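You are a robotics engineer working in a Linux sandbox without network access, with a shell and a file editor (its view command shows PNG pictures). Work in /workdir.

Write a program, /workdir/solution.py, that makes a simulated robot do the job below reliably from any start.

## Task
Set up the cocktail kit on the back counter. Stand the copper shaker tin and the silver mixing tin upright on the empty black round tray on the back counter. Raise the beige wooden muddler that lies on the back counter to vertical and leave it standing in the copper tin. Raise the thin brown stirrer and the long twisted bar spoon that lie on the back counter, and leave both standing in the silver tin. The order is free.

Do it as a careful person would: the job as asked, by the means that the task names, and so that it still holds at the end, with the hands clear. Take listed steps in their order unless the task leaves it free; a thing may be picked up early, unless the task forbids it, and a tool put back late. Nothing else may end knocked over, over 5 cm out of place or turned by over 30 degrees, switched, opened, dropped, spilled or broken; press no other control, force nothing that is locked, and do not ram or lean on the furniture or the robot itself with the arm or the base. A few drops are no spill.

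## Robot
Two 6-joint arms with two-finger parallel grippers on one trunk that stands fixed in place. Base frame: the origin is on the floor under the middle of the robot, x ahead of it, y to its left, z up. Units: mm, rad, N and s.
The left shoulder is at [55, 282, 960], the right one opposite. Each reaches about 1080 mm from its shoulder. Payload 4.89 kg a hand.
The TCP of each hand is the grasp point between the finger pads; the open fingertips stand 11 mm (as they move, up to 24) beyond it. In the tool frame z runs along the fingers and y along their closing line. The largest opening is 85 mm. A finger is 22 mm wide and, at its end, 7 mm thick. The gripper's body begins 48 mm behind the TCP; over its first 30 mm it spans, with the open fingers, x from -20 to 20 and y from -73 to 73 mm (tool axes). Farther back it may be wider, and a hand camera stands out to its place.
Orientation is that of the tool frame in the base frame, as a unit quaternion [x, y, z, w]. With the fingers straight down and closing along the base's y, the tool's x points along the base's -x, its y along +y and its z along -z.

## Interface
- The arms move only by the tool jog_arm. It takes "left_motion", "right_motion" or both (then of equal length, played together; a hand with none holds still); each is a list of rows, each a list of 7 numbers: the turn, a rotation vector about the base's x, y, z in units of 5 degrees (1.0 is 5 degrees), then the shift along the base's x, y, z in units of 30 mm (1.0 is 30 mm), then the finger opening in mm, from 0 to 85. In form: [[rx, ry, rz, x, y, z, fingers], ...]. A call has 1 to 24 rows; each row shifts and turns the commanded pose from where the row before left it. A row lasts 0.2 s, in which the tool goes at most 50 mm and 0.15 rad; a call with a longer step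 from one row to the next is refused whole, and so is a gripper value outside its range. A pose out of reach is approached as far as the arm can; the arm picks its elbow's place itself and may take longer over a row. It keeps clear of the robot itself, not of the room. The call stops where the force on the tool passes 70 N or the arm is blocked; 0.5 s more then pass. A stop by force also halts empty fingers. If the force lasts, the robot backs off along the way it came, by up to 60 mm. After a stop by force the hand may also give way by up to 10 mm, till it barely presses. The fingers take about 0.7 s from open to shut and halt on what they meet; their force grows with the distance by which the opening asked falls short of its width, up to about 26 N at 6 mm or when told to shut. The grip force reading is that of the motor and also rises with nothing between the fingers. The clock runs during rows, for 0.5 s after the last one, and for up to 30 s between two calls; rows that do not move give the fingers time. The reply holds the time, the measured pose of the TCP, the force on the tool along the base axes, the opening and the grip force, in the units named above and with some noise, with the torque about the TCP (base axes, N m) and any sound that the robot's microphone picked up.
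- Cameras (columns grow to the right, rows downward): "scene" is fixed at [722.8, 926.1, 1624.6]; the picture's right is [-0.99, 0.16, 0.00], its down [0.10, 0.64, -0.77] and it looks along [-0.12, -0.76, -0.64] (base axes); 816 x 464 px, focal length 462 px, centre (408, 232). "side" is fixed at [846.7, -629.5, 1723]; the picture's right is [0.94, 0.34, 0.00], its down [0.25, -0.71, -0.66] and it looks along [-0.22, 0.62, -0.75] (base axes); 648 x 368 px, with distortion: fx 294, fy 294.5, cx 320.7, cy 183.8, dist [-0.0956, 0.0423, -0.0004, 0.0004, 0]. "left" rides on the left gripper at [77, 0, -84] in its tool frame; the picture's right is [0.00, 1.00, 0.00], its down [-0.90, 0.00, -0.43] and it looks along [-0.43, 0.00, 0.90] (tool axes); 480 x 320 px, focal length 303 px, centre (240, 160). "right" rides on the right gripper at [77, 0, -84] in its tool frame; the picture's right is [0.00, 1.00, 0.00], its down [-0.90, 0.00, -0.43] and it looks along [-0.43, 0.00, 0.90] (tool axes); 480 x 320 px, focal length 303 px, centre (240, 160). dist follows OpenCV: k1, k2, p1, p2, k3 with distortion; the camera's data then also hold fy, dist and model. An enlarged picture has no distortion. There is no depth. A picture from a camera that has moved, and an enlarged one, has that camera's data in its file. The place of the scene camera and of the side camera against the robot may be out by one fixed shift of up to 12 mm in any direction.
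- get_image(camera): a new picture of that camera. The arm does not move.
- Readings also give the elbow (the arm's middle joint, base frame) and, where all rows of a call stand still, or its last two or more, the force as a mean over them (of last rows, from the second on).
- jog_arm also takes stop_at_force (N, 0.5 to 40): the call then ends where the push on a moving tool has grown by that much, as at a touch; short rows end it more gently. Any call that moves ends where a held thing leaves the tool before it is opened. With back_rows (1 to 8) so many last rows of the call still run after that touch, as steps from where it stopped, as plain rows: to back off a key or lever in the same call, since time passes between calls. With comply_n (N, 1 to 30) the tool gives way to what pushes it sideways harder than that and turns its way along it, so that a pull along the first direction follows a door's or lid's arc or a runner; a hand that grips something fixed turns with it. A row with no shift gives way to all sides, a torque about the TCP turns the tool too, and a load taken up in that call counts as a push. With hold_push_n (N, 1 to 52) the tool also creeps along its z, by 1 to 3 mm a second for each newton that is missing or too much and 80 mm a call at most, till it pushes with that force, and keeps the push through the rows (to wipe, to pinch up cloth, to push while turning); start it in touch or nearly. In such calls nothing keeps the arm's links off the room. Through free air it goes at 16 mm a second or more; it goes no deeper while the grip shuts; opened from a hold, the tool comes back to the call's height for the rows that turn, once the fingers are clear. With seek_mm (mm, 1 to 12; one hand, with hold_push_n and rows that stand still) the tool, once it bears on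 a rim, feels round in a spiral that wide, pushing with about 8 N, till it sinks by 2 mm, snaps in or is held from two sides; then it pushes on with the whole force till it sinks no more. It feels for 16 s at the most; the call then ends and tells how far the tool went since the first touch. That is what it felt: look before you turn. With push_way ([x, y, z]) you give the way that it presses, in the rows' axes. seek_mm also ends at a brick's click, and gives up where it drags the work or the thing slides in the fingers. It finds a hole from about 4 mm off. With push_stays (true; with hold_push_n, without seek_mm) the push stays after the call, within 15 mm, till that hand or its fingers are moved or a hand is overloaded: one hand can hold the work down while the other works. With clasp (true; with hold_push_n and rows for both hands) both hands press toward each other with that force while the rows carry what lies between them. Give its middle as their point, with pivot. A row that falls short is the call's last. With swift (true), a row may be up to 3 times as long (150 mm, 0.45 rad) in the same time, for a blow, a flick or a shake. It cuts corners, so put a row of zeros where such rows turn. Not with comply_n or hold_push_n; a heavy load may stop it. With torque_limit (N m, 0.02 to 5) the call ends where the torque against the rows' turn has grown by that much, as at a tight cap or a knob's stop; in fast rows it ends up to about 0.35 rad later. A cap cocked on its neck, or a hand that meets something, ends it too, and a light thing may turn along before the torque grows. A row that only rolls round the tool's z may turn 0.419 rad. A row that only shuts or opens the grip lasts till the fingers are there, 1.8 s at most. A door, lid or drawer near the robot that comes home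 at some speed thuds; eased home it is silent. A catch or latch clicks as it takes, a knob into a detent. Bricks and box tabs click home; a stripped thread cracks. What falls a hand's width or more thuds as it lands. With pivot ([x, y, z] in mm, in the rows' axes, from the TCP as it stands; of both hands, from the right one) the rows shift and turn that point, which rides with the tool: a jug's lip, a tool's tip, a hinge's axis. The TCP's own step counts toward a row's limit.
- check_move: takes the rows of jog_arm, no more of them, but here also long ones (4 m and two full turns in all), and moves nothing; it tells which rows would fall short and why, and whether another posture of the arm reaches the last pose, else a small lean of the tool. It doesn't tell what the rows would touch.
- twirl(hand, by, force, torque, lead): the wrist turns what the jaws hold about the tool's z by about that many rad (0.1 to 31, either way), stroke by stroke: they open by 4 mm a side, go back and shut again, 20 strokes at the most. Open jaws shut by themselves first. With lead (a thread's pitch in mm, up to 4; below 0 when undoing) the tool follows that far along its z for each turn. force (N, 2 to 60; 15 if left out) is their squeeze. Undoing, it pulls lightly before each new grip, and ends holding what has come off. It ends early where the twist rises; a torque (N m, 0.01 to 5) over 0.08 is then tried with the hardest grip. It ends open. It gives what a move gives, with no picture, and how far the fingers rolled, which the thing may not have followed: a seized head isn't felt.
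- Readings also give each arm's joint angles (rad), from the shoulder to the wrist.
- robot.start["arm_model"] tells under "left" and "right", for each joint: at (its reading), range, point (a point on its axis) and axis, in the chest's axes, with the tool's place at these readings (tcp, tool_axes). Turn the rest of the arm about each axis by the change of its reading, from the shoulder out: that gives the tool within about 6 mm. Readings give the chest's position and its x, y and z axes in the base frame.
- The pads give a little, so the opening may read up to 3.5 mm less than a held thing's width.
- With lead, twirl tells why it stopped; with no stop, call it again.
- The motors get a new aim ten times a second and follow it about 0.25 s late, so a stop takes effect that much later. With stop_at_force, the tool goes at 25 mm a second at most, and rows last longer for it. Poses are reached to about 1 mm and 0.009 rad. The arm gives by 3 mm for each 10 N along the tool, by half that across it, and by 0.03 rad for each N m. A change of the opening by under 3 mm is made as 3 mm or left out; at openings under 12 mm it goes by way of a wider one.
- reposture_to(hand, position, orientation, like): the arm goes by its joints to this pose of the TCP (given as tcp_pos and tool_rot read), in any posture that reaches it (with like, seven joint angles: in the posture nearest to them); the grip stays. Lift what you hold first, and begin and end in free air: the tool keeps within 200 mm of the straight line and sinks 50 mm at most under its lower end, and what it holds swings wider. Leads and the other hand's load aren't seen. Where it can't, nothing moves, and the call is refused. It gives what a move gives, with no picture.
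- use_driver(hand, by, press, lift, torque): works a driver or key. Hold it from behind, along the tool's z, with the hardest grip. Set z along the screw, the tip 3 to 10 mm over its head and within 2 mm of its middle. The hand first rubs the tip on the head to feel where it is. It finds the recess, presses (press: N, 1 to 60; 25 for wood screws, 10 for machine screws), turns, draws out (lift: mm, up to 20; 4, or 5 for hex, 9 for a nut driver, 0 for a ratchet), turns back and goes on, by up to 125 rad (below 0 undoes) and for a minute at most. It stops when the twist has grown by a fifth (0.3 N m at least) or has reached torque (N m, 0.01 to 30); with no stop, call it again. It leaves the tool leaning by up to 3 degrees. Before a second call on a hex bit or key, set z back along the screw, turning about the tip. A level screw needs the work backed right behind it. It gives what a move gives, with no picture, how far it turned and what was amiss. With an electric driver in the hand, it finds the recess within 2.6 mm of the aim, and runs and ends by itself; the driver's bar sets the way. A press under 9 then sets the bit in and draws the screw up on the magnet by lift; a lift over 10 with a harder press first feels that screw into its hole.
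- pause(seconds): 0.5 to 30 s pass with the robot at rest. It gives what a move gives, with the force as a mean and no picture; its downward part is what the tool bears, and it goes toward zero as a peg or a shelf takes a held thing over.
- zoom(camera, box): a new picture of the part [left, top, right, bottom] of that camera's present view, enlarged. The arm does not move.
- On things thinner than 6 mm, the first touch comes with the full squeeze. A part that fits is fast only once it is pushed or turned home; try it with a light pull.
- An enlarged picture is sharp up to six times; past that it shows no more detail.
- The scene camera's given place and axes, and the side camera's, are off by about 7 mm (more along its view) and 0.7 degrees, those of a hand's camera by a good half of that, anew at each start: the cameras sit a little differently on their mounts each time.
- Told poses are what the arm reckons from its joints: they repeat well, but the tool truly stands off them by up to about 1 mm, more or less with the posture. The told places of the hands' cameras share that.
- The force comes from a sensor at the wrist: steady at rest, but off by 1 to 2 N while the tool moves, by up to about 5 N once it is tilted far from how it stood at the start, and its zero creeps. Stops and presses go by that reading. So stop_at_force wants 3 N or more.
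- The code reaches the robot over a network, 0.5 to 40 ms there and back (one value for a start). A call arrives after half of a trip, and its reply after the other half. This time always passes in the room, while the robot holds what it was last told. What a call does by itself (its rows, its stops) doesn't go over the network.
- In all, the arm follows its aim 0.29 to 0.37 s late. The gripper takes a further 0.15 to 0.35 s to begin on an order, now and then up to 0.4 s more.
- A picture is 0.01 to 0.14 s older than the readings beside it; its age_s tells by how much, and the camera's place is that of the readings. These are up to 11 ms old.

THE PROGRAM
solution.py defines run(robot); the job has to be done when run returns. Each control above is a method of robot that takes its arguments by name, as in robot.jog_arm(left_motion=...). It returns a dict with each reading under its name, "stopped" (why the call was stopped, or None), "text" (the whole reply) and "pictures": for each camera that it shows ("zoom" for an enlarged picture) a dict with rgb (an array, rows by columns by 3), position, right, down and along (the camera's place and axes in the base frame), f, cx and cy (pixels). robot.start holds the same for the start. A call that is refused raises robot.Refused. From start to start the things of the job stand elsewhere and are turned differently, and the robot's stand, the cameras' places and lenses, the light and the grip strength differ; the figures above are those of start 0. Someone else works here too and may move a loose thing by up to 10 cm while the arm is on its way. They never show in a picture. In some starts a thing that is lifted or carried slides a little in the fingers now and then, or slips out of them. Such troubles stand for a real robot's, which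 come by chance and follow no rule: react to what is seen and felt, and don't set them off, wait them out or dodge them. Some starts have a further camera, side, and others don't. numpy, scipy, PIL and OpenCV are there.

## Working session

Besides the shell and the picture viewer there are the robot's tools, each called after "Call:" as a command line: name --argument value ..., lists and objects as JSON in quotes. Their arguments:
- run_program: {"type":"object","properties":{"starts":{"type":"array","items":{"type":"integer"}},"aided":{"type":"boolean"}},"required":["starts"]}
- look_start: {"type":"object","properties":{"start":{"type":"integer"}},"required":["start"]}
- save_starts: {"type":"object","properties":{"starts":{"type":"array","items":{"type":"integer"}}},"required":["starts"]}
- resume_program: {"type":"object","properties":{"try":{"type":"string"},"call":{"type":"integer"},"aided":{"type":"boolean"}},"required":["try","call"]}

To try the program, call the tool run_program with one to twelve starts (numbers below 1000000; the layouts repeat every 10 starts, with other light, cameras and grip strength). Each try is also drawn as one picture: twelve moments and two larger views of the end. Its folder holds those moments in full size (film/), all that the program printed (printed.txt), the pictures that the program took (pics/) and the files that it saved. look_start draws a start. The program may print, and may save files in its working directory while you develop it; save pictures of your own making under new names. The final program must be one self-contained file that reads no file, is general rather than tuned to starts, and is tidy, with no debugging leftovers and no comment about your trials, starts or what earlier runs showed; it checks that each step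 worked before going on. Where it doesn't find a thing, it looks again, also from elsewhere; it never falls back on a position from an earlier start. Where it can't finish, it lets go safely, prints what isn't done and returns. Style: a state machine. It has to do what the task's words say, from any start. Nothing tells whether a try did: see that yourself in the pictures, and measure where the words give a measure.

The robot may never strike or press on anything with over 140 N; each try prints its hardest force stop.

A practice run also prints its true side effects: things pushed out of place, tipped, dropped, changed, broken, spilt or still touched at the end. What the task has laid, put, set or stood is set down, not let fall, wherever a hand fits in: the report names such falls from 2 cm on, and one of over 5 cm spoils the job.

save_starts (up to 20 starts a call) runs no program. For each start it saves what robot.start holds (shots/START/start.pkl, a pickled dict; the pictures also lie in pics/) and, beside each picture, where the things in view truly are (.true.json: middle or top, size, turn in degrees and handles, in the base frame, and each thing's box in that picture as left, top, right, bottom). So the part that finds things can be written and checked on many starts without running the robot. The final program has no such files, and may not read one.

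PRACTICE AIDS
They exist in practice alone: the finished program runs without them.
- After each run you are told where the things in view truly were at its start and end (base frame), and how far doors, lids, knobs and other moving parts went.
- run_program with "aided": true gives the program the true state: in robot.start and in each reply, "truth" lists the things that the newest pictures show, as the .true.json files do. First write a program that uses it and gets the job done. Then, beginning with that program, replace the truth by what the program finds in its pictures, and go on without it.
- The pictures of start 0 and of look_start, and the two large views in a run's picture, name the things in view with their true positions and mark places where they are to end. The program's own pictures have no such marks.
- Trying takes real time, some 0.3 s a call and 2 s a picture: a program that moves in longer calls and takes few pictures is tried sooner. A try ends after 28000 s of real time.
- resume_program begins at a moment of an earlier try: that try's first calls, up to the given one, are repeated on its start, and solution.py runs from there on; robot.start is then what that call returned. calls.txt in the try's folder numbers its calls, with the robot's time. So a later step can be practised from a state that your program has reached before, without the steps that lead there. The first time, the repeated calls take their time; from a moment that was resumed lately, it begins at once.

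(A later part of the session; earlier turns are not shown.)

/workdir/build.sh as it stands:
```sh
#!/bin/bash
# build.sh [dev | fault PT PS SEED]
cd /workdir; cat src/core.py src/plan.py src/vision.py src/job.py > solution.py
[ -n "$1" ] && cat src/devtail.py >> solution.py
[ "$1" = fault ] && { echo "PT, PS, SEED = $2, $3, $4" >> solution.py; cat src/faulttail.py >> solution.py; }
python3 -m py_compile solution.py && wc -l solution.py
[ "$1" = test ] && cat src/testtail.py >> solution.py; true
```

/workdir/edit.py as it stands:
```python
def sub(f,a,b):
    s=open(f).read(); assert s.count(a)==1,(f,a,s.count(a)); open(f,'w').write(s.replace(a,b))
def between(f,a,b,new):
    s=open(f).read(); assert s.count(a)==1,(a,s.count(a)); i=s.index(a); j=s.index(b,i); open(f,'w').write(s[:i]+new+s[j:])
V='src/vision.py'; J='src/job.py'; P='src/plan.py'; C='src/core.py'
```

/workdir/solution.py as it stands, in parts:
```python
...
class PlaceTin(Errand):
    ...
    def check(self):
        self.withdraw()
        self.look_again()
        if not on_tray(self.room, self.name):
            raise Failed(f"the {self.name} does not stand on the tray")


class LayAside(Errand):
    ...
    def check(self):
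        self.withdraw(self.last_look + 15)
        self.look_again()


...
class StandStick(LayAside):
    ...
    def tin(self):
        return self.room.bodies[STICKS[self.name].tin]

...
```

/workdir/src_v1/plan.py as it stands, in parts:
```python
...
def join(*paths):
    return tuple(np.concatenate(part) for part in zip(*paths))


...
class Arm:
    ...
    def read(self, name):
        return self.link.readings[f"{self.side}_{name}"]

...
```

Call:
run_program --starts '[69,70,71,72,73,74,75,76,77,78,79,80]'

```text
start 69: the program ran to its end; ended at 324 s after 163 calls; force stops 0; side effects: none; picture: runs/019_start69/film.png
truly, at the start (base frame, mm): copper shaker tin middle [615.0, -31.0, 985.0], turned 98.0 degrees; medium round tray middle [665.0, -270.0, 913.0], turned -90.0 degrees; mixing tin middle [747.0, 10.0, 975.0], turned -73.0 degrees; muddler middle [545.0, 355.0, 914.0], turned 69.0 degrees; drink stirrer middle [600.0, 150.0, 902.0], turned -162.0 degrees; bar spoon middle [659.0, 432.0, 904.0], turned -93.0 degrees
truly, at the end (base frame, mm): copper shaker tin middle [575.0, -285.0, 990.0], turned 99.0 degrees; medium round tray middle [665.0, -270.0, 913.0], turned -90.0 degrees; mixing tin middle [667.0, -179.0, 980.0], turned -72.0 degrees; muddler middle [589.0, -289.0, 1011.0], turned 151.0 degrees; drink stirrer middle [671.0, -188.0, 987.0], turned 144.0 degrees; bar spoon middle [700.0, -187.0, 1041.0], turned 153.0 degrees; water glass middle [666.0, -584.0, 1053.0], turned -129.0 degrees
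CARRY: the muddler slipped out of the fingers
CARRY: the muddler slipped out of the fingers
The cocktail kit is set up.

start 70: the program ran to its end; ended at 256 s after 125 calls; force stops 0; side effects: none; picture: runs/019_start70/film.png
truly, at the start (base frame, mm): copper shaker tin middle [686.0, 96.0, 985.0], turned -62.0 degrees; medium round tray middle [724.0, -199.0, 913.0], turned 91.0 degrees; mixing tin middle [831.0, 54.0, 975.0], turned -70.0 degrees; muddler middle [704.0, 299.0, 914.0], turned 74.0 degrees; drink stirrer middle [853.0, 281.0, 902.0], turned 70.0 degrees; bar spoon middle [624.0, 421.0, 904.0], turned -96.0 degrees
truly, at the end (base frame, mm): copper shaker tin middle [634.0, -221.0, 990.0], turned -61.0 degrees; medium round tray middle [724.0, -199.0, 913.0], turned 91.0 degrees; mixing tin middle [722.0, -117.0, 980.0], turned -70.0 degrees; muddler middle [646.0, -222.0, 1011.0], turned 154.0 degrees; drink stirrer middle [723.0, -126.0, 987.0], turned 138.0 degrees; bar spoon middle [746.0, -139.0, 1040.0], turned 133.0 degrees; water glass middle [766.0, -534.0, 1053.0], turned -129.0 degrees; water glass middle [707.0, -584.0, 1053.0], turned -93.0 degrees
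The cocktail kit is set up.

start 71: the program ran to its end; ended at 378 s after 185 calls; force stops 0; side effects: none; picture: runs/019_start71/film.png
truly, at the start (base frame, mm): copper shaker tin middle [567.0, 70.0, 985.0], turned -124.0 degrees; medium round tray middle [636.0, -351.0, 913.0], turned 3.0 degrees; mixing tin middle [704.0, 16.0, 975.0], turned 77.0 degrees; muddler middle [581.0, 267.0, 914.0], turned -94.0 degrees; drink stirrer middle [721.0, 320.0, 902.0], turned 84.0 degrees; bar spoon middle [660.0, 250.0, 904.0], turned -90.0 degrees
truly, at the end (base frame, mm): copper shaker tin middle [558.0, -361.0, 990.0], turned -118.0 degrees; medium round tray middle [636.0, -351.0, 913.0], turned 3.0 degrees; mixing tin middle [641.0, -257.0, 980.0], turned 78.0 degrees; muddler middle [569.0, -365.0, 1011.0], turned 157.0 degrees; drink stirrer middle [641.0, -269.0, 988.0], turned 146.0 degrees; bar spoon middle [666.0, -278.0, 1040.0], turned 137.0 degrees
APPROACH: the stirrer is not seen where it should be
CARRY: the stirrer slipped out of the fingers
The cocktail kit is set up.

start 72: the program ran to its end; ended at 288 s after 142 calls; force stops 0; side effects: none; picture: runs/019_start72/film.png
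truly, at the start (base frame, mm): copper shaker tin middle [631.0, 52.0, 985.0], turned 164.0 degrees; medium round tray middle [693.0, -197.0, 913.0], turned 94.0 degrees; mixing tin middle [811.0, 114.0, 975.0], turned 167.0 degrees; muddler middle [597.0, 396.0, 914.0], turned 94.0 degrees; drink stirrer middle [799.0, 312.0, 902.0], turned 81.0 degrees; bar spoon middle [710.0, 300.0, 904.0], turned -90.0 degrees
truly, at the end (base frame, mm): copper shaker tin middle [616.0, -227.0, 990.0], turned 164.0 degrees; medium round tray middle [693.0, -197.0, 913.0], turned 94.0 degrees; mixing tin middle [705.0, -123.0, 980.0], turned 150.0 degrees; muddler middle [631.0, -233.0, 1012.0], turned 153.0 degrees; drink stirrer middle [714.0, -119.0, 988.0], turned 156.0 degrees; bar spoon middle [733.0, -139.0, 1040.0], turned 157.0 degrees; water glass middle [716.0, -584.0, 1053.0], turned -129.0 degrees
CARRY: the muddler slipped out of the fingers
The cocktail kit is set up.

start 73: the program ran to its end; ended at 291 s after 143 calls; force stops 0; side effects: none; picture: runs/019_start73/film.png
truly, at the start (base frame, mm): copper shaker tin middle [598.0, 28.0, 985.0], turned -42.0 degrees; medium round tray middle [665.0, -270.0, 913.0], turned -90.0 degrees; mixing tin middle [762.0, 122.0, 975.0], turned 7.0 degrees; muddler middle [537.0, 236.0, 914.0], turned 106.0 degrees; drink stirrer middle [745.0, 360.0, 902.0], turned 116.0 degrees; bar spoon middle [643.0, 398.0, 904.0], turned -90.0 degrees
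truly, at the end (base frame, mm): copper shaker tin middle [581.0, -284.0, 990.0], turned -34.0 degrees; medium round tray middle [665.0, -270.0, 913.0], turned -90.0 degrees; mixing tin middle [662.0, -180.0, 980.0], turned -21.0 degrees; muddler middle [595.0, -285.0, 1012.0], turned 158.0 degrees; drink stirrer middle [672.0, -177.0, 987.0], turned 152.0 degrees; bar spoon middle [686.0, -202.0, 1041.0], turned 151.0 degrees; water glass middle [666.0, -584.0, 1053.0], turned -129.0 degrees
CARRY: the muddler slipped out of the fingers
The cocktail kit is set up.

start 74: the program ran to its end; ended at 360 s after 185 calls; force stops 0; side effects: none; picture: runs/019_start74/film.png
truly, at the start (base frame, mm): copper shaker tin middle [626.0, 28.0, 985.0], turned -64.0 degrees; medium round tray middle [680.0, -273.0, 913.0], turned -3.0 degrees; mixing tin middle [772.0, 9.0, 975.0], turned -135.0 degrees; muddler middle [585.0, 434.0, 914.0], turned 108.0 degrees; drink stirrer middle [784.0, 352.0, 902.0], turned 64.0 degrees; bar spoon middle [690.0, 209.0, 904.0], turned 9.0 degrees
truly, at the end (base frame, mm): copper shaker tin middle [598.0, -292.0, 990.0], turned -43.0 degrees; medium round tray middle [680.0, -273.0, 913.0], turned -3.0 degrees; mixing tin middle [687.0, -180.0, 980.0], turned -131.0 degrees; muddler middle [610.0, -292.0, 1011.0], turned 161.0 degrees; drink stirrer middle [689.0, -188.0, 987.0], turned 138.0 degrees; bar spoon middle [712.0, -202.0, 1040.0], turned 132.0 degrees; water glass middle [716.0, -584.0, 1053.0], turned -129.0 degrees
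APPROACH: the copper tin has been moved
CARRY: the bar spoon slipped out of the fingers
The cocktail kit is set up.

start 75: the program ran to its end; ended at 307 s after 150 calls; force stops 0; side effects: none; picture: runs/019_start75/film.png
truly, at the start (base frame, mm): copper shaker tin middle [589.0, 55.0, 985.0], turned -156.0 degrees; medium round tray middle [715.0, -220.0, 913.0], turned -90.0 degrees; mixing tin middle [731.0, 114.0, 975.0], turned -37.0 degrees; muddler middle [623.0, 236.0, 913.0], turned -6.0 degrees; drink stirrer middle [778.0, 302.0, 902.0], turned 84.0 degrees; bar spoon middle [685.0, 434.0, 904.0], turned -178.0 degrees
truly, at the end (base frame, mm): copper shaker tin middle [621.0, -241.0, 990.0], turned -157.0 degrees; medium round tray middle [715.0, -220.0, 913.0], turned -90.0 degrees; mixing tin middle [709.0, -134.0, 980.0], turned -37.0 degrees; muddler middle [630.0, -248.0, 1011.0], turned 150.0 degrees; drink stirrer middle [718.0, -133.0, 988.0], turned 153.0 degrees; bar spoon middle [737.0, -152.0, 1041.0], turned 157.0 degrees; water glass middle [716.0, -534.0, 1053.0], turned -129.0 degrees; water glass middle [657.0, -584.0, 1053.0], turned -93.0 degrees
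CARRY: the bar spoon slipped out of the fingers
The cocktail kit is set up.

start 76: the program ran to its end; ended at 249 s after 122 calls; force stops 0; side effects: none; picture: runs/019_start76/film.png
truly, at the start (base frame, mm): copper shaker tin middle [616.0, -8.0, 985.0], turned 100.0 degrees; medium round tray middle [715.0, -270.0, 913.0], turned -90.0 degrees; mixing tin middle [762.0, -24.0, 975.0], turned -15.0 degrees; muddler middle [603.0, 158.0, 914.0], turned -120.0 degrees; drink stirrer middle [766.0, 161.0, 902.0], turned 154.0 degrees; bar spoon middle [694.0, 460.0, 904.0], turned 80.0 degrees
truly, at the end (base frame, mm): copper shaker tin middle [623.0, -285.0, 990.0], turned 102.0 degrees; medium round tray middle [715.0, -270.0, 913.0], turned -90.0 degrees; mixing tin middle [711.0, -181.0, 980.0], turned -16.0 degrees; muddler middle [637.0, -287.0, 1011.0], turned 153.0 degrees; drink stirrer middle [713.0, -191.0, 987.0], turned 143.0 degrees; bar spoon middle [736.0, -202.0, 1040.0], turned 135.0 degrees; water glass middle [716.0, -584.0, 1053.0], turned -129.0 degrees
The cocktail kit is set up.

start 77: the program ran to its end; ended at 249 s after 122 calls; force stops 0; side effects: none; picture: runs/019_start77/film.png
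truly, at the start (base frame, mm): copper shaker tin middle [598.0, -17.0, 985.0], turned -165.0 degrees; medium round tray middle [665.0, -270.0, 913.0], turned -90.0 degrees; mixing tin middle [753.0, 18.0, 975.0], turned -143.0 degrees; muddler middle [560.0, 244.0, 914.0], turned 73.0 degrees; drink stirrer middle [754.0, 214.0, 902.0], turned -92.0 degrees; bar spoon middle [660.0, 300.0, 904.0], turned -90.0 degrees; wine glass middle [866.0, 268.0, 1430.0], turned -119.0 degrees; wine glass middle [866.0, 355.0, 1430.0], turned -37.0 degrees; wine glass middle [864.0, 182.0, 1430.0], turned -94.0 degrees; wine glass middle [865.0, 441.0, 1430.0], turned -40.0 degrees
truly, at the end (base frame, mm): copper shaker tin middle [577.0, -283.0, 990.0], turned -161.0 degrees; medium round tray middle [665.0, -270.0, 913.0], turned -90.0 degrees; mixing tin middle [664.0, -178.0, 980.0], turned -139.0 degrees; muddler middle [588.0, -287.0, 1011.0], turned 154.0 degrees; drink stirrer middle [667.0, -191.0, 988.0], turned 152.0 degrees; bar spoon middle [694.0, -192.0, 1040.0], turned 148.0 degrees; water glass middle [666.0, -584.0, 1053.0], turned -129.0 degrees
The cocktail kit is set up.

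start 78: the program ran to its end; ended at 259 s after 124 calls; force stops 0; side effects: none; picture: runs/019_start78/film.png
truly, at the start (base frame, mm): copper shaker tin middle [638.0, 62.0, 985.0], turned -21.0 degrees; medium round tray middle [715.0, -270.0, 913.0], turned -90.0 degrees; mixing tin middle [808.0, -4.0, 975.0], turned -109.0 degrees; muddler middle [629.0, 212.0, 914.0], turned 143.0 degrees; drink stirrer middle [750.0, 329.0, 902.0], turned 4.0 degrees; bar spoon middle [677.0, 507.0, 904.0], turned -136.0 degrees
truly, at the end (base frame, mm): copper shaker tin middle [626.0, -290.0, 990.0], turned -17.0 degrees; medium round tray middle [715.0, -270.0, 913.0], turned -90.0 degrees; mixing tin middle [713.0, -183.0, 980.0], turned -111.0 degrees; muddler middle [639.0, -291.0, 1011.0], turned 154.0 degrees; drink stirrer middle [718.0, -190.0, 987.0], turned 149.0 degrees; bar spoon middle [743.0, -198.0, 1041.0], turned 143.0 degrees; water glass middle [716.0, -584.0, 1053.0], turned -129.0 degrees
The cocktail kit is set up.

start 79: the program ran to its end; ended at 257 s after 130 calls; force stops 0; side effects: none; picture: runs/019_start79/film.png
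truly, at the start (base frame, mm): copper shaker tin middle [615.0, -31.0, 985.0], turned 98.0 degrees; medium round tray middle [665.0, -270.0, 913.0], turned -90.0 degrees; mixing tin middle [747.0, 10.0, 975.0], turned -73.0 degrees; muddler middle [545.0, 355.0, 914.0], turned 69.0 degrees; drink stirrer middle [600.0, 150.0, 902.0], turned -162.0 degrees; bar spoon middle [659.0, 432.0, 904.0], turned -93.0 degrees
truly, at the end (base frame, mm): copper shaker tin middle [581.0, -288.0, 990.0], turned 111.0 degrees; medium round tray middle [665.0, -270.0, 913.0], turned -90.0 degrees; mixing tin middle [664.0, -178.0, 980.0], turned -73.0 degrees; muddler middle [596.0, -287.0, 1011.0], turned 162.0 degrees; drink stirrer middle [665.0, -188.0, 987.0], turned 137.0 degrees; bar spoon middle [688.0, -201.0, 1040.0], turned 131.0 degrees; water glass middle [666.0, -584.0, 1053.0], turned -129.0 degrees
The cocktail kit is set up.

start 80: the program ran to its end; ended at 288 s after 140 calls; force stops 0; side effects: none; picture: runs/019_start80/film.png
truly, at the start (base frame, mm): copper shaker tin middle [686.0, 96.0, 985.0], turned -62.0 degrees; medium round tray middle [724.0, -199.0, 913.0], turned 91.0 degrees; mixing tin middle [831.0, 54.0, 975.0], turned -70.0 degrees; muddler middle [704.0, 299.0, 914.0], turned 74.0 degrees; drink stirrer middle [853.0, 281.0, 902.0], turned 70.0 degrees; bar spoon middle [624.0, 421.0, 904.0], turned -96.0 degrees
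truly, at the end (base frame, mm): copper shaker tin middle [638.0, -220.0, 990.0], turned -56.0 degrees; medium round tray middle [724.0, -199.0, 913.0], turned 91.0 degrees; mixing tin middle [719.0, -114.0, 980.0], turned -83.0 degrees; muddler middle [649.0, -225.0, 1011.0], turned 150.0 degrees; drink stirrer middle [729.0, -111.0, 987.0], turned 153.0 degrees; bar spoon middle [749.0, -128.0, 1040.0], turned 162.0 degrees; water glass middle [766.0, -534.0, 1053.0], turned -129.0 degrees; water glass middle [707.0, -583.0, 1053.0], turned -93.0 degrees
APPROACH: the bar spoon is not seen where it should be
The cocktail kit is set up.
```

```bash
cd /workdir && cat st.py; python3 - <<'E'
import re,glob
for f in sorted(glob.glob('runs/01[89]_*/log.txt')):
    L=open(f).read().split('\n'); i=0
    for i,l in enumerate(L):
        if l.startswith("== CARRY") and 'muddler' in l:
            seg=[L[i-1]]
            for m in L[i+1:]:
                if m.startswith('== RECOVER') or m.startswith('== CHECK'): break
                seg.append(m)
            g=[(re.search(r'gap (\S+)',m)[1]) for m in seg if ' gap ' in m]
            bad=[m for m in seg if 'left the tool' in m]
            print(f[5:-8],l[11:19],' '.join(g),re.sub(r' F .*row',' row',bad[0])[:60] if bad else '')
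E
```

```text
import sys,re,glob,collections
tot=collections.Counter(); ev=collections.defaultdict(list); touch=collections.defaultdict(list)
for r in sorted(glob.glob('runs/008_*')+glob.glob('runs/01[0267]_*')+[x for a in sys.argv[1:] for x in glob.glob(f'runs/{a}_*')]):
    try: L=open(r+'/log.txt').read().split('\n')
    except: continue
    cur=None
    for l in L:
        if l.startswith('=='):
            st=l.split()[1]
            if st=='CARRY' and ('StandStick' in l or 'MoveUp' in l): cur=dict(n=l.split("'")[3],k=0,t0=last_t,foot=None); tot[cur['n']]+=1
            elif st=='CHECK' and cur and cur['foot'] is not None: touch[cur['n']].append('%d%s'%(cur['foot']-(cur['hz']-cur['z'])-908,'*' if cur['st'] else '')); cur=None
            elif st not in('SET_DOWN',): cur=None
            phase=st
        m=re.match(r'\s+([\d.]+) ([lr]) (\d+) (feel)? ?\[([-\d., ]+)\].*gap ([\d.]+)(.*)',l)
        if m:
            last_t=float(m[1])
            if cur and m[2]=='l':
                cur['k']+=1; cur['z']=float(m[5].split(',')[2]); cur['p']=m[5]
                if m[4]: cur['st']='force' in m[7]
        m=re.search(r'find_held_stick.*\[([-\d, ]+)\]->',l)
        if m and cur: cur['foot']=float(m[1].split(',')[2]); cur['hz']=cur['z']
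        if 'FAILED' in l and 'slipped' in l and cur: ev[cur['n']].append(f"{r[5:8]}/{r.split('start')[1]}:{phase[0]}{cur['k']}@{last_t-cur['t0']:.0f}s,z{cur['z']:.0f}")
for n in tot: print(n,tot[n],'grips',len(ev[n]),'slips:',' '.join(ev[n])); print('    release heights',' '.join(touch[n]))
018_start57 StandSti 21.8 21.8 21.1 21.1 21.1 21.1 21.1 21.1 21.1 21.1 49.9 
018_start58 StandSti 21.6 21.6 21.6 21.6 21.6 21.6 21.6 21.6 21.6 49.9 
018_start59 StandSti 21.2 21.2 21.2 21.2 21.2 21.2 21.2 21.2 21.2 49.7 
018_start60 StandSti 21.6 21.6 21.6 21.6 21.6 21.6 21.6 21.6 50.4 
018_start61 StandSti 21.2 21.2 21.2 21.2 21.2 21.2 21.2 21.2 21.2 50.0 
018_start62 StandSti 21.6 21.6 0.0   319.7 l 18  [660.5, 239.6, 1033.0] row 7 (left hand): the 
018_start62 LayAside 18.8 18.8 18.8 18.8 18.8 50.4 
018_start62 StandSti 21.6 0.0   387.6 l 5  [647.3, 516.2, 970.5] row 5 (left hand): the he
018_start62 StandSti 21.6 21.6 21.6 21.6 21.6 21.6 21.6 21.6 21.6 49.6 
018_start63 StandSti 21.7 21.7 21.7 21.7 21.7 21.7 21.7 21.7 21.7 50.0 
018_start64 StandSti 21.2 21.2 21.2 21.2 21.2 21.2 21.2 21.2 21.2 50.0 
018_start65 StandSti 21.8 21.8 21.8 21.8 21.8 21.8 21.8 21.8 21.8 21.8 50.0 
018_start66 StandSti 21.6 21.6 21.6 21.6 21.6 21.6 21.6 21.6 21.6 50.0 
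018_start67 StandSti 21.6 21.6 21.6 21.6 21.6 21.6 21.6 21.2 21.2 21.2 50.0 
018_start68 StandSti 21.2 21.2 21.2 21.2 21.2 21.2 21.2 21.2 50.0 
019_start69 StandSti 21.7 0.0   134.7 l 5  [516.5, 286.3, 970.5] row 5 (left hand): the he
019_start69 StandSti 21.7 21.7 0.0   179.5 l 20  [649.9, 27.9, 1122.1] row 20 (left hand): the 
019_start69 StandSti 21.7 21.7 21.7 21.7 21.1 21.1 21.1 21.1 21.1 49.6 
019_start70 StandSti 21.6 21.6 21.6 21.6 21.6 21.6 21.6 21.6 21.6 49.9 
019_start71 StandSti 21.3 21.3 21.3 21.3 21.3 21.3 21.3 21.3 21.3 50.0 
019_start72 StandSti 21.4 21.4 21.4 0.0   148.7 l 8  [705.3, 90.7, 1304.5] row 8 (left hand): the he
019_start72 MoveUpri 21.1 21.1 21.1 21.1 20.8 20.8 20.8 20.8 20.8 50.2 
019_start73 StandSti 21.6 0.0   140.1 l 5  [557.4, 166.0, 970.9] row 5 (left hand): the he
019_start73 StandSti 21.6 21.6 21.6 21.6 21.2 21.2 21.2 21.2 21.2 49.9 
019_start74 StandSti 21.2 21.2 21.2 21.2 21.2 21.2 21.2 21.2 21.2 50.0 
019_start75 StandSti 21.2 21.2 21.2 21.2 21.2 21.2 21.2 21.2 21.2 21.2 50.0 
019_start76 StandSti 21.6 21.6 21.6 21.6 21.6 21.6 21.6 21.6 21.6 50.0 
019_start77 StandSti 21.6 21.6 21.6 21.6 21.6 21.6 21.6 21.6 21.6 49.6 
019_start78 StandSti 21.1 21.1 21.1 21.1 21.1 21.1 21.1 21.1 21.1 49.6 
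019_start79 StandSti 21.3 21.3 21.3 21.3 21.3 21.3 21.3 21.3 21.3 50.0 
019_start80 StandSti 21.2 21.2 21.2 21.2 21.2 21.2 21.2 21.2 21.2 50.0 
```

```bash
cd /workdir && grep -v find_lying runs/018_start59/log.txt | cut -c1-175 | awk '/bar spoon/{s=1} s' | awk '/== SURVEY/{s=1} /== CHOOSE/{s=0} !s || /on_counter.*bar/' | sed -n 14,62p
```

```text
  191.1 l 3  [661.6, 479.0, 924.0] F [0.3, -0.8, 3.6] gap 9.2   
  193.4 l 3  [661.7, 478.9, 923.9] F [-0.1, -0.5, 3.7] gap 5.5   
  194.9 l 3  [661.7, 478.9, 923.8] F [0.5, -0.5, 3.6] gap 3.9   
== CARRY ('StandStick', 'bar spoon', 'left')
  196.5 l 5  [661.6, 478.6, 968.4] F [0.4, -0.2, -0.3] gap 3.9   
  201.9 l 22  [647.1, 24.8, 1145.7] F [0.1, 1.2, -4.1] gap 3.9   
  203.7 l 8  [646.9, 24.5, 1277.8] F [0.4, 1.5, -3.4] gap 0.0 stopped in row 7 (left hand): the held thing left the tool; the commanded pose is now the   
FAILED the bar spoon slipped out of the fingers
== RECOVER ('StandStick', 'bar spoon', 'left')
  206.2 l 9  [646.6, 24.2, 1368.3] F [0.4, 1.1, -4.0] gap 0.0   
      find_stick_on_counter 0.76/0.8 bar [614, 37, 903]->[868, -102, 903] 0.8s
== CHOOSE None
== APPROACH ('StandStick', 'bar spoon', 'left')
  228.9 r 15  [673.0, -385.9, 1308.4] F [1.5, -0.5, 1.4] gap 84.9   
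  233.3 l 18  [782.0, -55.1, 1015.4] F [-0.1, -0.9, -0.8] gap 26.9   
  pic 32 left
      find_again bar [615, 39, 903]->[870, -98, 903]
  235.7 l 6  [783.3, -50.0, 965.5] F [0.1, 0.0, -0.1] gap 26.9   
  pic 33 left
      find_again bar [615, 39, 903]->[871, -97, 903]
== GRASP ('StandStick', 'bar spoon', 'left')
  237.7 l 5 feel [782.7, -51.6, 932.1] F [0.1, -0.2, -0.2] gap 26.9   
  240.2 l 9 feel [783.8, -50.6, 924.8] F [0.1, -0.6, 0.5] gap 26.9 stopped in row 9 (left hand): the force on the tool changed by as much as was asked; the c  
  241.8 l 3  [783.7, -50.6, 925.2] F [-0.4, -0.3, 0.4] gap 17.9   
  243.1 l 3  [783.6, -50.5, 925.3] F [-0.2, -0.1, -0.1] gap 14.0   
  244.3 l 3  [783.4, -50.7, 925.2] F [-0.3, -1.0, 2.6] gap 9.9   
  245.8 l 3  [784.3, -50.9, 925.6] F [0.0, -0.9, 2.1] gap 4.4   
  251.8 l 3  [784.3, -50.9, 925.6] F [-0.1, -0.7, 1.9] gap 4.4   
== CARRY ('StandStick', 'bar spoon', 'left')
  252.7 l 1  [784.0, -51.0, 927.3] F [-0.1, 0.0, -0.9] gap 3.9   
  254.9 l 8  [731.5, -22.6, 929.7] F [0.7, -1.4, 3.9] gap 0.0   
FAILED the bar spoon slipped out of the fingers
== RECOVER ('StandStick', 'bar spoon', 'left')
  256.0 l 9  [731.1, -22.4, 950.4] F [-0.4, 0.0, 0.0] gap 0.0 stopped in row 3 (left hand): the held thing left the tool; the commanded pose is now the   
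      find_stick_on_counter 0.76/1.0 bar [587, 78, 903]->[821, -94, 903] 0.9s
== CHOOSE None
== APPROACH ('StandStick', 'bar spoon', 'left')
  279.5 r 15  [673.4, -386.5, 1307.8] F [1.2, -1.0, -0.3] gap 84.9   
  283.9 l 18  [743.6, -37.3, 1012.9] F [0.1, -0.4, 0.2] gap 84.9   
  pic 38 left
      find_again bar [583, 83, 903]->[819, -86, 903]
  285.6 l 2  [742.0, -30.8, 963.8] F [0.3, -0.1, 0.0] gap 26.9   
  pic 39 left
      find_again bar [582, 86, 903]->[816, -86, 903]
== GRASP ('StandStick', 'bar spoon', 'left')
  287.6 l 5 feel [742.2, -30.8, 931.0] F [-0.3, 0.0, 0.1] gap 26.9   
  290.1 l 9 feel [741.9, -30.9, 923.3] F [0.6, -0.8, 1.4] gap 26.9 stopped in row 9 (left hand): the force on the tool changed by as much as was asked; the c  
  291.8 l 3  [741.8, -31.0, 923.7] F [-0.2, -0.9, 2.1] gap 17.9   
  293.9 l 3  [741.8, -30.7, 923.8] F [0.4, -0.3, 3.2] gap 14.7   
```

```bash
cd /workdir && python3 - <<'E'
from edit import *
s=open(C).read()
open(C,'w').write('''"""Sets up the cocktail kit: both tins upright on the tray, the muddler in the copper tin, and the stirrer and the
bar spoon in the silver tin.

The hand cameras survey the counter. Each thing is then moved by an errand, which the state machine (Job, at the end)
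takes through approach, grasp, carry, set-down and check. After a failed step the hand puts down what it holds, and
the counter is surveyed anew.
"""

'''+s)
between(P,'''    stations: tuple    # distances''','''
    @property
    def length''','''    stations: tuple    # distances from the working end
    widths: tuple      # the half width at each station
    radius: float      # of the shaft; wider parts of a thin stick are flat
    holds: tuple       # pairs of the hand's pitch in degrees and its distance from the upper end, the securest first
    tin: str           # in which it is to stand
''')
E
./build.sh && awk 'length>120{print FILENAME": "FNR}' solution.py; python3 - <<'E'
import ast,re,collections
src=open('/workdir/solution.py').read(); t=ast.parse(src)
names=[n.name for n in ast.walk(t) if isinstance(n,(ast.FunctionDef,ast.ClassDef))]
names+=[x.id for n in t.body if isinstance(n,ast.Assign) for tt in n.targets for x in ast.walk(tt) if isinstance(x,ast.Name)]
names+=[a.asname or a.name for n in t.body if isinstance(n,(ast.Import,ast.ImportFrom)) for a in n.names]
names+=[n.attr for n in ast.walk(t) if isinstance(n,ast.Attribute) and isinstance(n.ctx,ast.Store)]
for n in set(names):
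    if len(re.findall(r'\b'+n+r'\b',src))<2: print('unused',n)
for f in ast.walk(t):
    if isinstance(f,ast.FunctionDef):
        st={x.id for x in ast.walk(f) if isinstance(x,ast.Name) and isinstance(x.ctx,ast.Store)}|{a.arg for a in f.args.args}
        ld={x.id for x in ast.walk(f) if isinstance(x,ast.Name) and isinstance(x.ctx,ast.Load)}
        u=st-ld-{'_','self'}
        if u: print(f.name,u)
E
python3 mock2.py 1 6; ./build.sh dev
```

```text
1751 solution.py
unused finish
unused recover
unused orient
find_fallen_tin {'room'}
The cocktail kit is set up.
   start 1: clock 195 calls 87 pics 32 worst 3 real 7 cop@0 sil@0 sti@3 mud@6 bar@0
The cocktail kit is set up.
   start 6: clock 188 calls 87 pics 32 worst 3 real 8 cop@-0 sil@-0 sti@8 mud@4 bar@0
1795 solution.py
```

Call:
run_program --starts '[81,82,83,84,85,86,87,88,89,90,91,92]'

```text
start 81: the program ran to its end; ended at 831 s after 370 calls; force stops 0; side effects: none; picture: runs/020_start81/film.png
truly, at the start (base frame, mm): copper shaker tin middle [567.0, 70.0, 985.0], turned -124.0 degrees; medium round tray middle [636.0, -351.0, 913.0], turned 3.0 degrees; mixing tin middle [704.0, 16.0, 975.0], turned 77.0 degrees; muddler middle [581.0, 267.0, 914.0], turned -94.0 degrees; drink stirrer middle [721.0, 320.0, 902.0], turned 84.0 degrees; bar spoon middle [660.0, 250.0, 904.0], turned -90.0 degrees
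truly, at the end (base frame, mm): copper shaker tin middle [631.0, -379.0, 992.0], turned -131.0 degrees; medium round tray middle [636.0, -351.0, 913.0], turned 3.0 degrees; mixing tin middle [660.0, -301.0, 980.0], turned 73.0 degrees; muddler middle [623.0, -390.0, 1012.0], turned 49.0 degrees; drink stirrer middle [670.0, -311.0, 989.0], turned 150.0 degrees; bar spoon middle [637.0, 20.0, 904.0], turned -83.0 degrees
CARRY: the silver tin is not seen where it should be
CARRY: the silver tin is not seen where it should be
CARRY: the silver tin is not seen where it should be
CARRY: the silver tin is not seen where it should be
CARRY: the silver tin is not seen where it should be
CARRY: the silver tin is not seen where it should be
CARRY: the silver tin is not seen where it should be
CARRY: the silver tin is not seen where it should be
Not done: bar spoon.

start 82: the program ran to its end; ended at 257 s after 126 calls; force stops 0; side effects: none; picture: runs/020_start82/film.png
truly, at the start (base frame, mm): copper shaker tin middle [631.0, 52.0, 985.0], turned 164.0 degrees; medium round tray middle [693.0, -197.0, 913.0], turned 94.0 degrees; mixing tin middle [811.0, 114.0, 975.0], turned 167.0 degrees; muddler middle [597.0, 396.0, 914.0], turned 94.0 degrees; drink stirrer middle [799.0, 312.0, 902.0], turned 81.0 degrees; bar spoon middle [710.0, 300.0, 904.0], turned -90.0 degrees
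truly, at the end (base frame, mm): copper shaker tin middle [647.0, -247.0, 990.0], turned 165.0 degrees; medium round tray middle [693.0, -197.0, 913.0], turned 94.0 degrees; mixing tin middle [732.0, -143.0, 980.0], turned 167.0 degrees; muddler middle [661.0, -248.0, 1011.0], turned 157.0 degrees; drink stirrer middle [731.0, -154.0, 987.0], turned 134.0 degrees; bar spoon middle [754.0, -167.0, 1040.0], turned 128.0 degrees; water glass middle [716.0, -584.0, 1053.0], turned -129.0 degrees
The cocktail kit is set up.

start 83: the program ran to its end; ended at 247 s after 123 calls; force stops 0; side effects: none; picture: runs/020_start83/film.png
truly, at the start (base frame, mm): copper shaker tin middle [598.0, 28.0, 985.0], turned -42.0 degrees; medium round tray middle [665.0, -270.0, 913.0], turned -90.0 degrees; mixing tin middle [762.0, 122.0, 975.0], turned 7.0 degrees; muddler middle [537.0, 236.0, 914.0], turned 106.0 degrees; drink stirrer middle [745.0, 360.0, 902.0], turned 116.0 degrees; bar spoon middle [643.0, 398.0, 904.0], turned -90.0 degrees
truly, at the end (base frame, mm): copper shaker tin middle [616.0, -321.0, 990.0], turned -43.0 degrees; medium round tray middle [665.0, -270.0, 913.0], turned -90.0 degrees; mixing tin middle [704.0, -215.0, 980.0], turned -20.0 degrees; muddler middle [628.0, -324.0, 1011.0], turned 152.0 degrees; drink stirrer middle [707.0, -224.0, 987.0], turned 153.0 degrees; bar spoon middle [735.0, -228.0, 1041.0], turned 146.0 degrees; water glass middle [666.0, -584.0, 1053.0], turned -129.0 degrees
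The cocktail kit is set up.

start 84: the program ran to its end; ended at 262 s after 125 calls; force stops 0; side effects: none; picture: runs/020_start84/film.png
truly, at the start (base frame, mm): copper shaker tin middle [626.0, 28.0, 985.0], turned -64.0 degrees; medium round tray middle [680.0, -273.0, 913.0], turned -3.0 degrees; mixing tin middle [772.0, 9.0, 975.0], turned -135.0 degrees; muddler middle [585.0, 434.0, 914.0], turned 108.0 degrees; drink stirrer middle [784.0, 352.0, 902.0], turned 64.0 degrees; bar spoon middle [690.0, 209.0, 904.0], turned 9.0 degrees
truly, at the end (base frame, mm): copper shaker tin middle [639.0, -327.0, 990.0], turned -49.0 degrees; medium round tray middle [680.0, -273.0, 913.0], turned -3.0 degrees; mixing tin middle [721.0, -222.0, 980.0], turned -134.0 degrees; muddler middle [652.0, -328.0, 1011.0], turned 151.0 degrees; drink stirrer middle [721.0, -234.0, 987.0], turned 138.0 degrees; bar spoon middle [745.0, -245.0, 1040.0], turned 133.0 degrees; water glass middle [716.0, -584.0, 1053.0], turned -129.0 degrees
The cocktail kit is set up.

start 85: the program ran to its end; ended at 277 s after 126 calls; force stops 0; side effects: none; picture: runs/020_start85/film.png
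truly, at the start (base frame, mm): copper shaker tin middle [589.0, 55.0, 985.0], turned -156.0 degrees; medium round tray middle [715.0, -220.0, 913.0], turned -90.0 degrees; mixing tin middle [731.0, 114.0, 975.0], turned -37.0 degrees; muddler middle [623.0, 236.0, 913.0], turned -6.0 degrees; drink stirrer middle [778.0, 302.0, 902.0], turned 84.0 degrees; bar spoon middle [685.0, 434.0, 904.0], turned -178.0 degrees
truly, at the end (base frame, mm): copper shaker tin middle [669.0, -277.0, 990.0], turned -150.0 degrees; medium round tray middle [715.0, -220.0, 913.0], turned -90.0 degrees; mixing tin middle [755.0, -169.0, 980.0], turned -65.0 degrees; muddler middle [680.0, -279.0, 1011.0], turned 154.0 degrees; drink stirrer middle [760.0, -174.0, 987.0], turned 147.0 degrees; bar spoon middle [789.0, -173.0, 1042.0], turned 154.0 degrees; water glass middle [716.0, -534.0, 1053.0], turned -129.0 degrees; water glass middle [657.0, -584.0, 1053.0], turned -93.0 degrees
The cocktail kit is set up.

start 86: the program ran to its end; ended at 249 s after 123 calls; force stops 0; side effects: none; picture: runs/020_start86/film.png
truly, at the start (base frame, mm): copper shaker tin middle [616.0, -8.0, 985.0], turned 100.0 degrees; medium round tray middle [715.0, -270.0, 913.0], turned -90.0 degrees; mixing tin middle [762.0, -24.0, 975.0], turned -15.0 degrees; muddler middle [603.0, 158.0, 914.0], turned -120.0 degrees; drink stirrer middle [766.0, 161.0, 902.0], turned 154.0 degrees; bar spoon middle [694.0, 460.0, 904.0], turned 80.0 degrees
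truly, at the end (base frame, mm): copper shaker tin middle [678.0, -311.0, 990.0], turned 119.0 degrees; medium round tray middle [715.0, -270.0, 913.0], turned -90.0 degrees; mixing tin middle [755.0, -216.0, 980.0], turned -12.0 degrees; muddler middle [688.0, -317.0, 1011.0], turned 144.0 degrees; drink stirrer middle [760.0, -223.0, 987.0], turned 152.0 degrees; bar spoon middle [785.0, -230.0, 1041.0], turned 144.0 degrees; water glass middle [716.0, -584.0, 1053.0], turned -129.0 degrees
The cocktail kit is set up.

start 87: the program ran to its end; ended at 248 s after 123 calls; force stops 0; side effects: none; picture: runs/020_start87/film.png
truly, at the start (base frame, mm): copper shaker tin middle [598.0, -17.0, 985.0], turned -165.0 degrees; medium round tray middle [665.0, -270.0, 913.0], turned -90.0 degrees; mixing tin middle [753.0, 18.0, 975.0], turned -143.0 degrees; muddler middle [560.0, 244.0, 914.0], turned 73.0 degrees; drink stirrer middle [754.0, 214.0, 902.0], turned -92.0 degrees; bar spoon middle [660.0, 300.0, 904.0], turned -90.0 degrees
truly, at the end (base frame, mm): copper shaker tin middle [621.0, -323.0, 990.0], turned -162.0 degrees; medium round tray middle [665.0, -270.0, 913.0], turned -90.0 degrees; mixing tin middle [706.0, -218.0, 980.0], turned -135.0 degrees; muddler middle [635.0, -325.0, 1012.0], turned 153.0 degrees; drink stirrer middle [716.0, -216.0, 987.0], turned 154.0 degrees; bar spoon middle [731.0, -241.0, 1041.0], turned 151.0 degrees; water glass middle [666.0, -584.0, 1053.0], turned -129.0 degrees
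The cocktail kit is set up.

start 88: the program ran to its end; ended at 271 s after 133 calls; force stops 0; side effects: none; picture: runs/020_start88/film.png
truly, at the start (base frame, mm): copper shaker tin middle [638.0, 62.0, 985.0], turned -21.0 degrees; medium round tray middle [715.0, -270.0, 913.0], turned -90.0 degrees; mixing tin middle [808.0, -4.0, 975.0], turned -109.0 degrees; muddler middle [629.0, 212.0, 914.0], turned 143.0 degrees; drink stirrer middle [750.0, 329.0, 902.0], turned 4.0 degrees; bar spoon middle [677.0, 507.0, 904.0], turned -136.0 degrees
truly, at the end (base frame, mm): copper shaker tin middle [664.0, -323.0, 990.0], turned -21.0 degrees; medium round tray middle [715.0, -270.0, 913.0], turned -90.0 degrees; mixing tin middle [751.0, -220.0, 980.0], turned -108.0 degrees; muddler middle [676.0, -326.0, 1011.0], turned 155.0 degrees; drink stirrer middle [754.0, -229.0, 987.0], turned 147.0 degrees; bar spoon middle [782.0, -232.0, 1041.0], turned 147.0 degrees; water glass middle [716.0, -584.0, 1053.0], turned -129.0 degrees
CHECK: the copper tin is not seen where it should be
The cocktail kit is set up.

start 89: the program ran to its end; ended at 324 s after 161 calls; force stops 0; side effects: none; picture: runs/020_start89/film.png
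truly, at the start (base frame, mm): copper shaker tin middle [615.0, -31.0, 985.0], turned 98.0 degrees; medium round tray middle [665.0, -270.0, 913.0], turned -90.0 degrees; mixing tin middle [747.0, 10.0, 975.0], turned -73.0 degrees; muddler middle [545.0, 355.0, 914.0], turned 69.0 degrees; drink stirrer middle [600.0, 150.0, 902.0], turned -162.0 degrees; bar spoon middle [659.0, 432.0, 904.0], turned -93.0 degrees
truly, at the end (base frame, mm): copper shaker tin middle [620.0, -324.0, 990.0], turned 106.0 degrees; medium round tray middle [665.0, -270.0, 913.0], turned -90.0 degrees; mixing tin middle [705.0, -218.0, 980.0], turned -72.0 degrees; muddler middle [633.0, -324.0, 1011.0], turned 158.0 degrees; drink stirrer middle [714.0, -217.0, 987.0], turned 157.0 degrees; bar spoon middle [734.0, -234.0, 1041.0], turned 162.0 degrees; water glass middle [666.0, -584.0, 1053.0], turned -129.0 degrees
APPROACH: the stirrer is not seen where it should be
CARRY: the bar spoon slipped out of the fingers
The cocktail kit is set up.

start 90: the program ran to its end; ended at 261 s after 123 calls; force stops 0; side effects: none; picture: runs/020_start90/film.png
truly, at the start (base frame, mm): copper shaker tin middle [686.0, 96.0, 985.0], turned -62.0 degrees; medium round tray middle [724.0, -199.0, 913.0], turned 91.0 degrees; mixing tin middle [831.0, 54.0, 975.0], turned -70.0 degrees; muddler middle [704.0, 299.0, 914.0], turned 74.0 degrees; drink stirrer middle [853.0, 281.0, 902.0], turned 70.0 degrees; bar spoon middle [624.0, 421.0, 904.0], turned -96.0 degrees
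truly, at the end (base frame, mm): copper shaker tin middle [674.0, -249.0, 990.0], turned -65.0 degrees; medium round tray middle [724.0, -199.0, 913.0], turned 91.0 degrees; mixing tin middle [761.0, -145.0, 980.0], turned -112.0 degrees; muddler middle [684.0, -255.0, 1011.0], turned 151.0 degrees; drink stirrer middle [762.0, -160.0, 988.0], turned 144.0 degrees; bar spoon middle [792.0, -158.0, 1040.0], turned 149.0 degrees; water glass middle [766.0, -534.0, 1053.0], turned -129.0 degrees; water glass middle [707.0, -584.0, 1053.0], turned -93.0 degrees
The cocktail kit is set up.

start 91: the program ran to its end; ended at 290 s after 136 calls; force stops 0; side effects: none; picture: runs/020_start91/film.png
truly, at the start (base frame, mm): copper shaker tin middle [567.0, 70.0, 985.0], turned -124.0 degrees; medium round tray middle [636.0, -351.0, 913.0], turned 3.0 degrees; mixing tin middle [704.0, 16.0, 975.0], turned 77.0 degrees; muddler middle [581.0, 267.0, 914.0], turned -94.0 degrees; drink stirrer middle [721.0, 320.0, 902.0], turned 84.0 degrees; bar spoon middle [660.0, 250.0, 904.0], turned -90.0 degrees
truly, at the end (base frame, mm): copper shaker tin middle [589.0, -401.0, 990.0], turned -124.0 degrees; medium round tray middle [636.0, -351.0, 913.0], turned 3.0 degrees; mixing tin middle [678.0, -296.0, 980.0], turned 76.0 degrees; muddler middle [587.0, -395.0, 1011.0], turned -33.0 degrees; drink stirrer middle [692.0, -290.0, 988.0], turned 148.0 degrees; bar spoon middle [701.0, -320.0, 1040.0], turned 143.0 degrees
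APPROACH: the muddler has been moved
The cocktail kit is set up.

start 92: the program ran to its end; ended at 247 s after 123 calls; force stops 0; side effects: none; picture: runs/020_start92/film.png
truly, at the start (base frame, mm): copper shaker tin middle [631.0, 52.0, 985.0], turned 164.0 degrees; medium round tray middle [693.0, -197.0, 913.0], turned 94.0 degrees; mixing tin middle [811.0, 114.0, 975.0], turned 167.0 degrees; muddler middle [597.0, 396.0, 914.0], turned 94.0 degrees; drink stirrer middle [799.0, 312.0, 902.0], turned 81.0 degrees; bar spoon middle [710.0, 300.0, 904.0], turned -90.0 degrees
truly, at the end (base frame, mm): copper shaker tin middle [646.0, -249.0, 990.0], turned 164.0 degrees; medium round tray middle [693.0, -197.0, 913.0], turned 94.0 degrees; mixing tin middle [733.0, -145.0, 980.0], turned 168.0 degrees; muddler middle [659.0, -250.0, 1011.0], turned 154.0 degrees; drink stirrer middle [735.0, -153.0, 987.0], turned 137.0 degrees; bar spoon middle [758.0, -166.0, 1040.0], turned 133.0 degrees; water glass middle [716.0, -584.0, 1053.0], turned -129.0 degrees
The cocktail kit is set up.
```

```bash
cd /workdir && grep -v find_lying runs/020_start81/log.txt | cut -c1-165 | awk "/APPROACH \('StandStick', 'muddler'/{s=1} s" | sed -n 14,75p
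```

```text
== CARRY ('StandStick', 'muddler', 'left')
  143.1 l 5  [584.4, 339.6, 971.2] F [0.1, -0.7, -1.4] gap 21.4   
  149.4 l 22  [650.2, -59.4, 1124.6] F [0.2, -0.1, -1.7] gap 21.4   
  151.6 l 8  [650.7, -59.3, 1303.4] F [0.4, -0.7, -1.9] gap 21.4   
  155.1 l 14  [578.3, -400.0, 1307.1] F [-0.1, -0.7, -1.6] gap 21.4   
  pic 25 right
      find_standing_tin 0.43/1.0 cop [622, -394, 905]->[622, -394, 1074] 0.0s
      find_again cop [622, -394, 905]->[622, -394, 1074]
      find_held_stick 0.70/1.0 mud [578, -400, 1133]->[591, -407, 1337] 0.1s
  156.6 l 2  [611.6, -388.2, 1305.9] F [0.7, -0.5, -1.9] gap 21.4   
  pic 26 right
      find_standing_tin 0.44/1.0 cop [624, -390, 905]->[624, -390, 1074] 0.0s
      find_again cop [624, -390, 905]->[624, -390, 1074]
      find_held_stick 0.66/1.0 mud [623, -394, 1132]->[622, -394, 1337] 0.1s
== SET_DOWN ('StandStick', 'muddler', 'left')
  157.9 l 1  [613.8, -383.8, 1306.1] F [-0.1, -1.1, -1.5] gap 21.4   
  162.6 l 13 feel [613.8, -383.8, 1204.8] F [-0.2, -1.0, -1.1] gap 21.4   
  166.9 l 12 feel [614.2, -384.0, 1110.6] F [0.3, 0.0, -0.9] gap 21.4   
  168.9 l 17 feel [614.0, -383.1, 1106.6] F [0.1, -0.6, -0.2] gap 21.4 stopped in row 7 (left hand): the force on the tool changed by as much as was asked; the c  
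  170.0 l 2  [613.8, -384.4, 1121.3] F [-0.3, -0.9, -1.6] gap 21.4   
  170.8 l 1  [616.9, -378.6, 1121.1] F [-0.4, -1.1, -1.8] gap 21.4   
  171.8 l 2 feel [616.8, -378.5, 1111.7] F [-0.3, -0.9, -1.0] gap 21.4   
  176.1 l 18 feel [617.3, -377.9, 1090.0] F [0.2, -0.7, -1.4] gap 21.4   
  177.9 l 3  [617.3, -377.9, 1090.0] F [0.0, -0.6, -0.9] gap 50.5   
== CHECK ('StandStick', 'muddler', 'left')
  180.7 l 11  [506.0, -318.6, 1122.4] F [-0.1, -1.0, -1.1] gap 50.5   
  pic 27 right
      find_standing_tin 0.53/1.0 cop [628, -386, 905]->[628, -386, 1074] 0.1s
      find_again cop [628, -386, 905]->[628, -386, 1074]
      find_stick_in_tin 0.65/1.0 mud [632, -418, 908]->[627, -340, 1097] 0.1s
== CHOOSE None
== APPROACH ('StandStick', 'bar spoon', 'left')
  182.8 r 6  [630.6, -470.6, 1307.7] F [-0.8, 0.3, 0.7] gap 85.1   
  187.6 l 21  [657.7, 303.8, 1014.3] F [-0.1, -0.8, -0.2] gap 85.1   
  pic 28 left
      find_again bar [662, 102, 903]->[658, 392, 903]
  189.3 l 5  [659.7, 296.0, 963.4] F [0.3, -0.4, 0.2] gap 27.7   
  pic 29 left
      find_again bar [662, 102, 903]->[659, 392, 903]
== GRASP ('StandStick', 'bar spoon', 'left')
  191.2 l 5 feel [660.1, 296.5, 930.7] F [0.4, -0.4, 0.6] gap 27.7   
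  193.4 l 9 feel [659.2, 296.5, 924.1] F [0.4, -0.1, 0.3] gap 27.7 stopped in row 8 (left hand): the force on the tool changed by as much as was asked; the c  
  195.1 l 3  [659.1, 296.5, 924.6] F [-0.2, -0.1, 1.2] gap 17.5   
  196.3 l 3  [658.7, 296.5, 924.6] F [-1.1, 0.0, 2.8] gap 13.9   
  197.9 l 3  [659.9, 296.4, 924.8] F [1.7, -0.3, 2.6] gap 8.9   
  200.0 l 3  [658.9, 296.5, 924.4] F [0.2, -0.4, 2.6] gap 5.6   
  201.6 l 3  [658.7, 296.5, 924.4] F [-0.5, 0.0, 3.1] gap 4.0   
== CARRY ('StandStick', 'bar spoon', 'left')
  203.2 l 5  [659.2, 296.4, 969.1] F [0.4, -0.1, -1.1] gap 4.0   
  209.3 l 23  [646.0, -56.8, 1145.8] F [-0.2, -0.4, -1.3] gap 4.0   
  211.6 l 8  [645.6, -56.6, 1305.4] F [-0.3, -0.5, -0.9] gap 4.0   
  214.2 l 10  [667.5, -292.3, 1307.0] F [-0.1, -1.4, -1.0] gap 4.0   
  pic 30 right
      find_standing_tin 0.19/1.0 sil [676, -381, 905]->[676, -381, 1054] 0.1s
FAILED the silver tin is not seen where it should be
== RECOVER ('StandStick', 'bar spoon', 'left')
  216.9 l 10  [646.8, -56.9, 1304.8] F [0.3, -0.8, -1.1] gap 4.0   
  219.2 l 8  [645.7, -56.9, 1145.9] F [-0.4, -0.6, -0.9] gap 4.0   
  222.9 l 15  [638.7, 8.6, 1053.6] F [0.4, -1.2, -1.2] gap 4.0   
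  226.3 l 14  [632.3, 67.7, 970.2] F [0.5, -0.4, -0.5] gap 4.0   
  228.4 l 5 feel [631.7, 68.5, 933.5] F [0.0, -0.3, -0.2] gap 4.0   
  231.1 l 15 feel [632.0, 68.4, 924.7] F [0.4, 0.1, 0.2] gap 4.0 stopped in row 11 (left hand): the force on the tool changed by as much as was asked; the   
```

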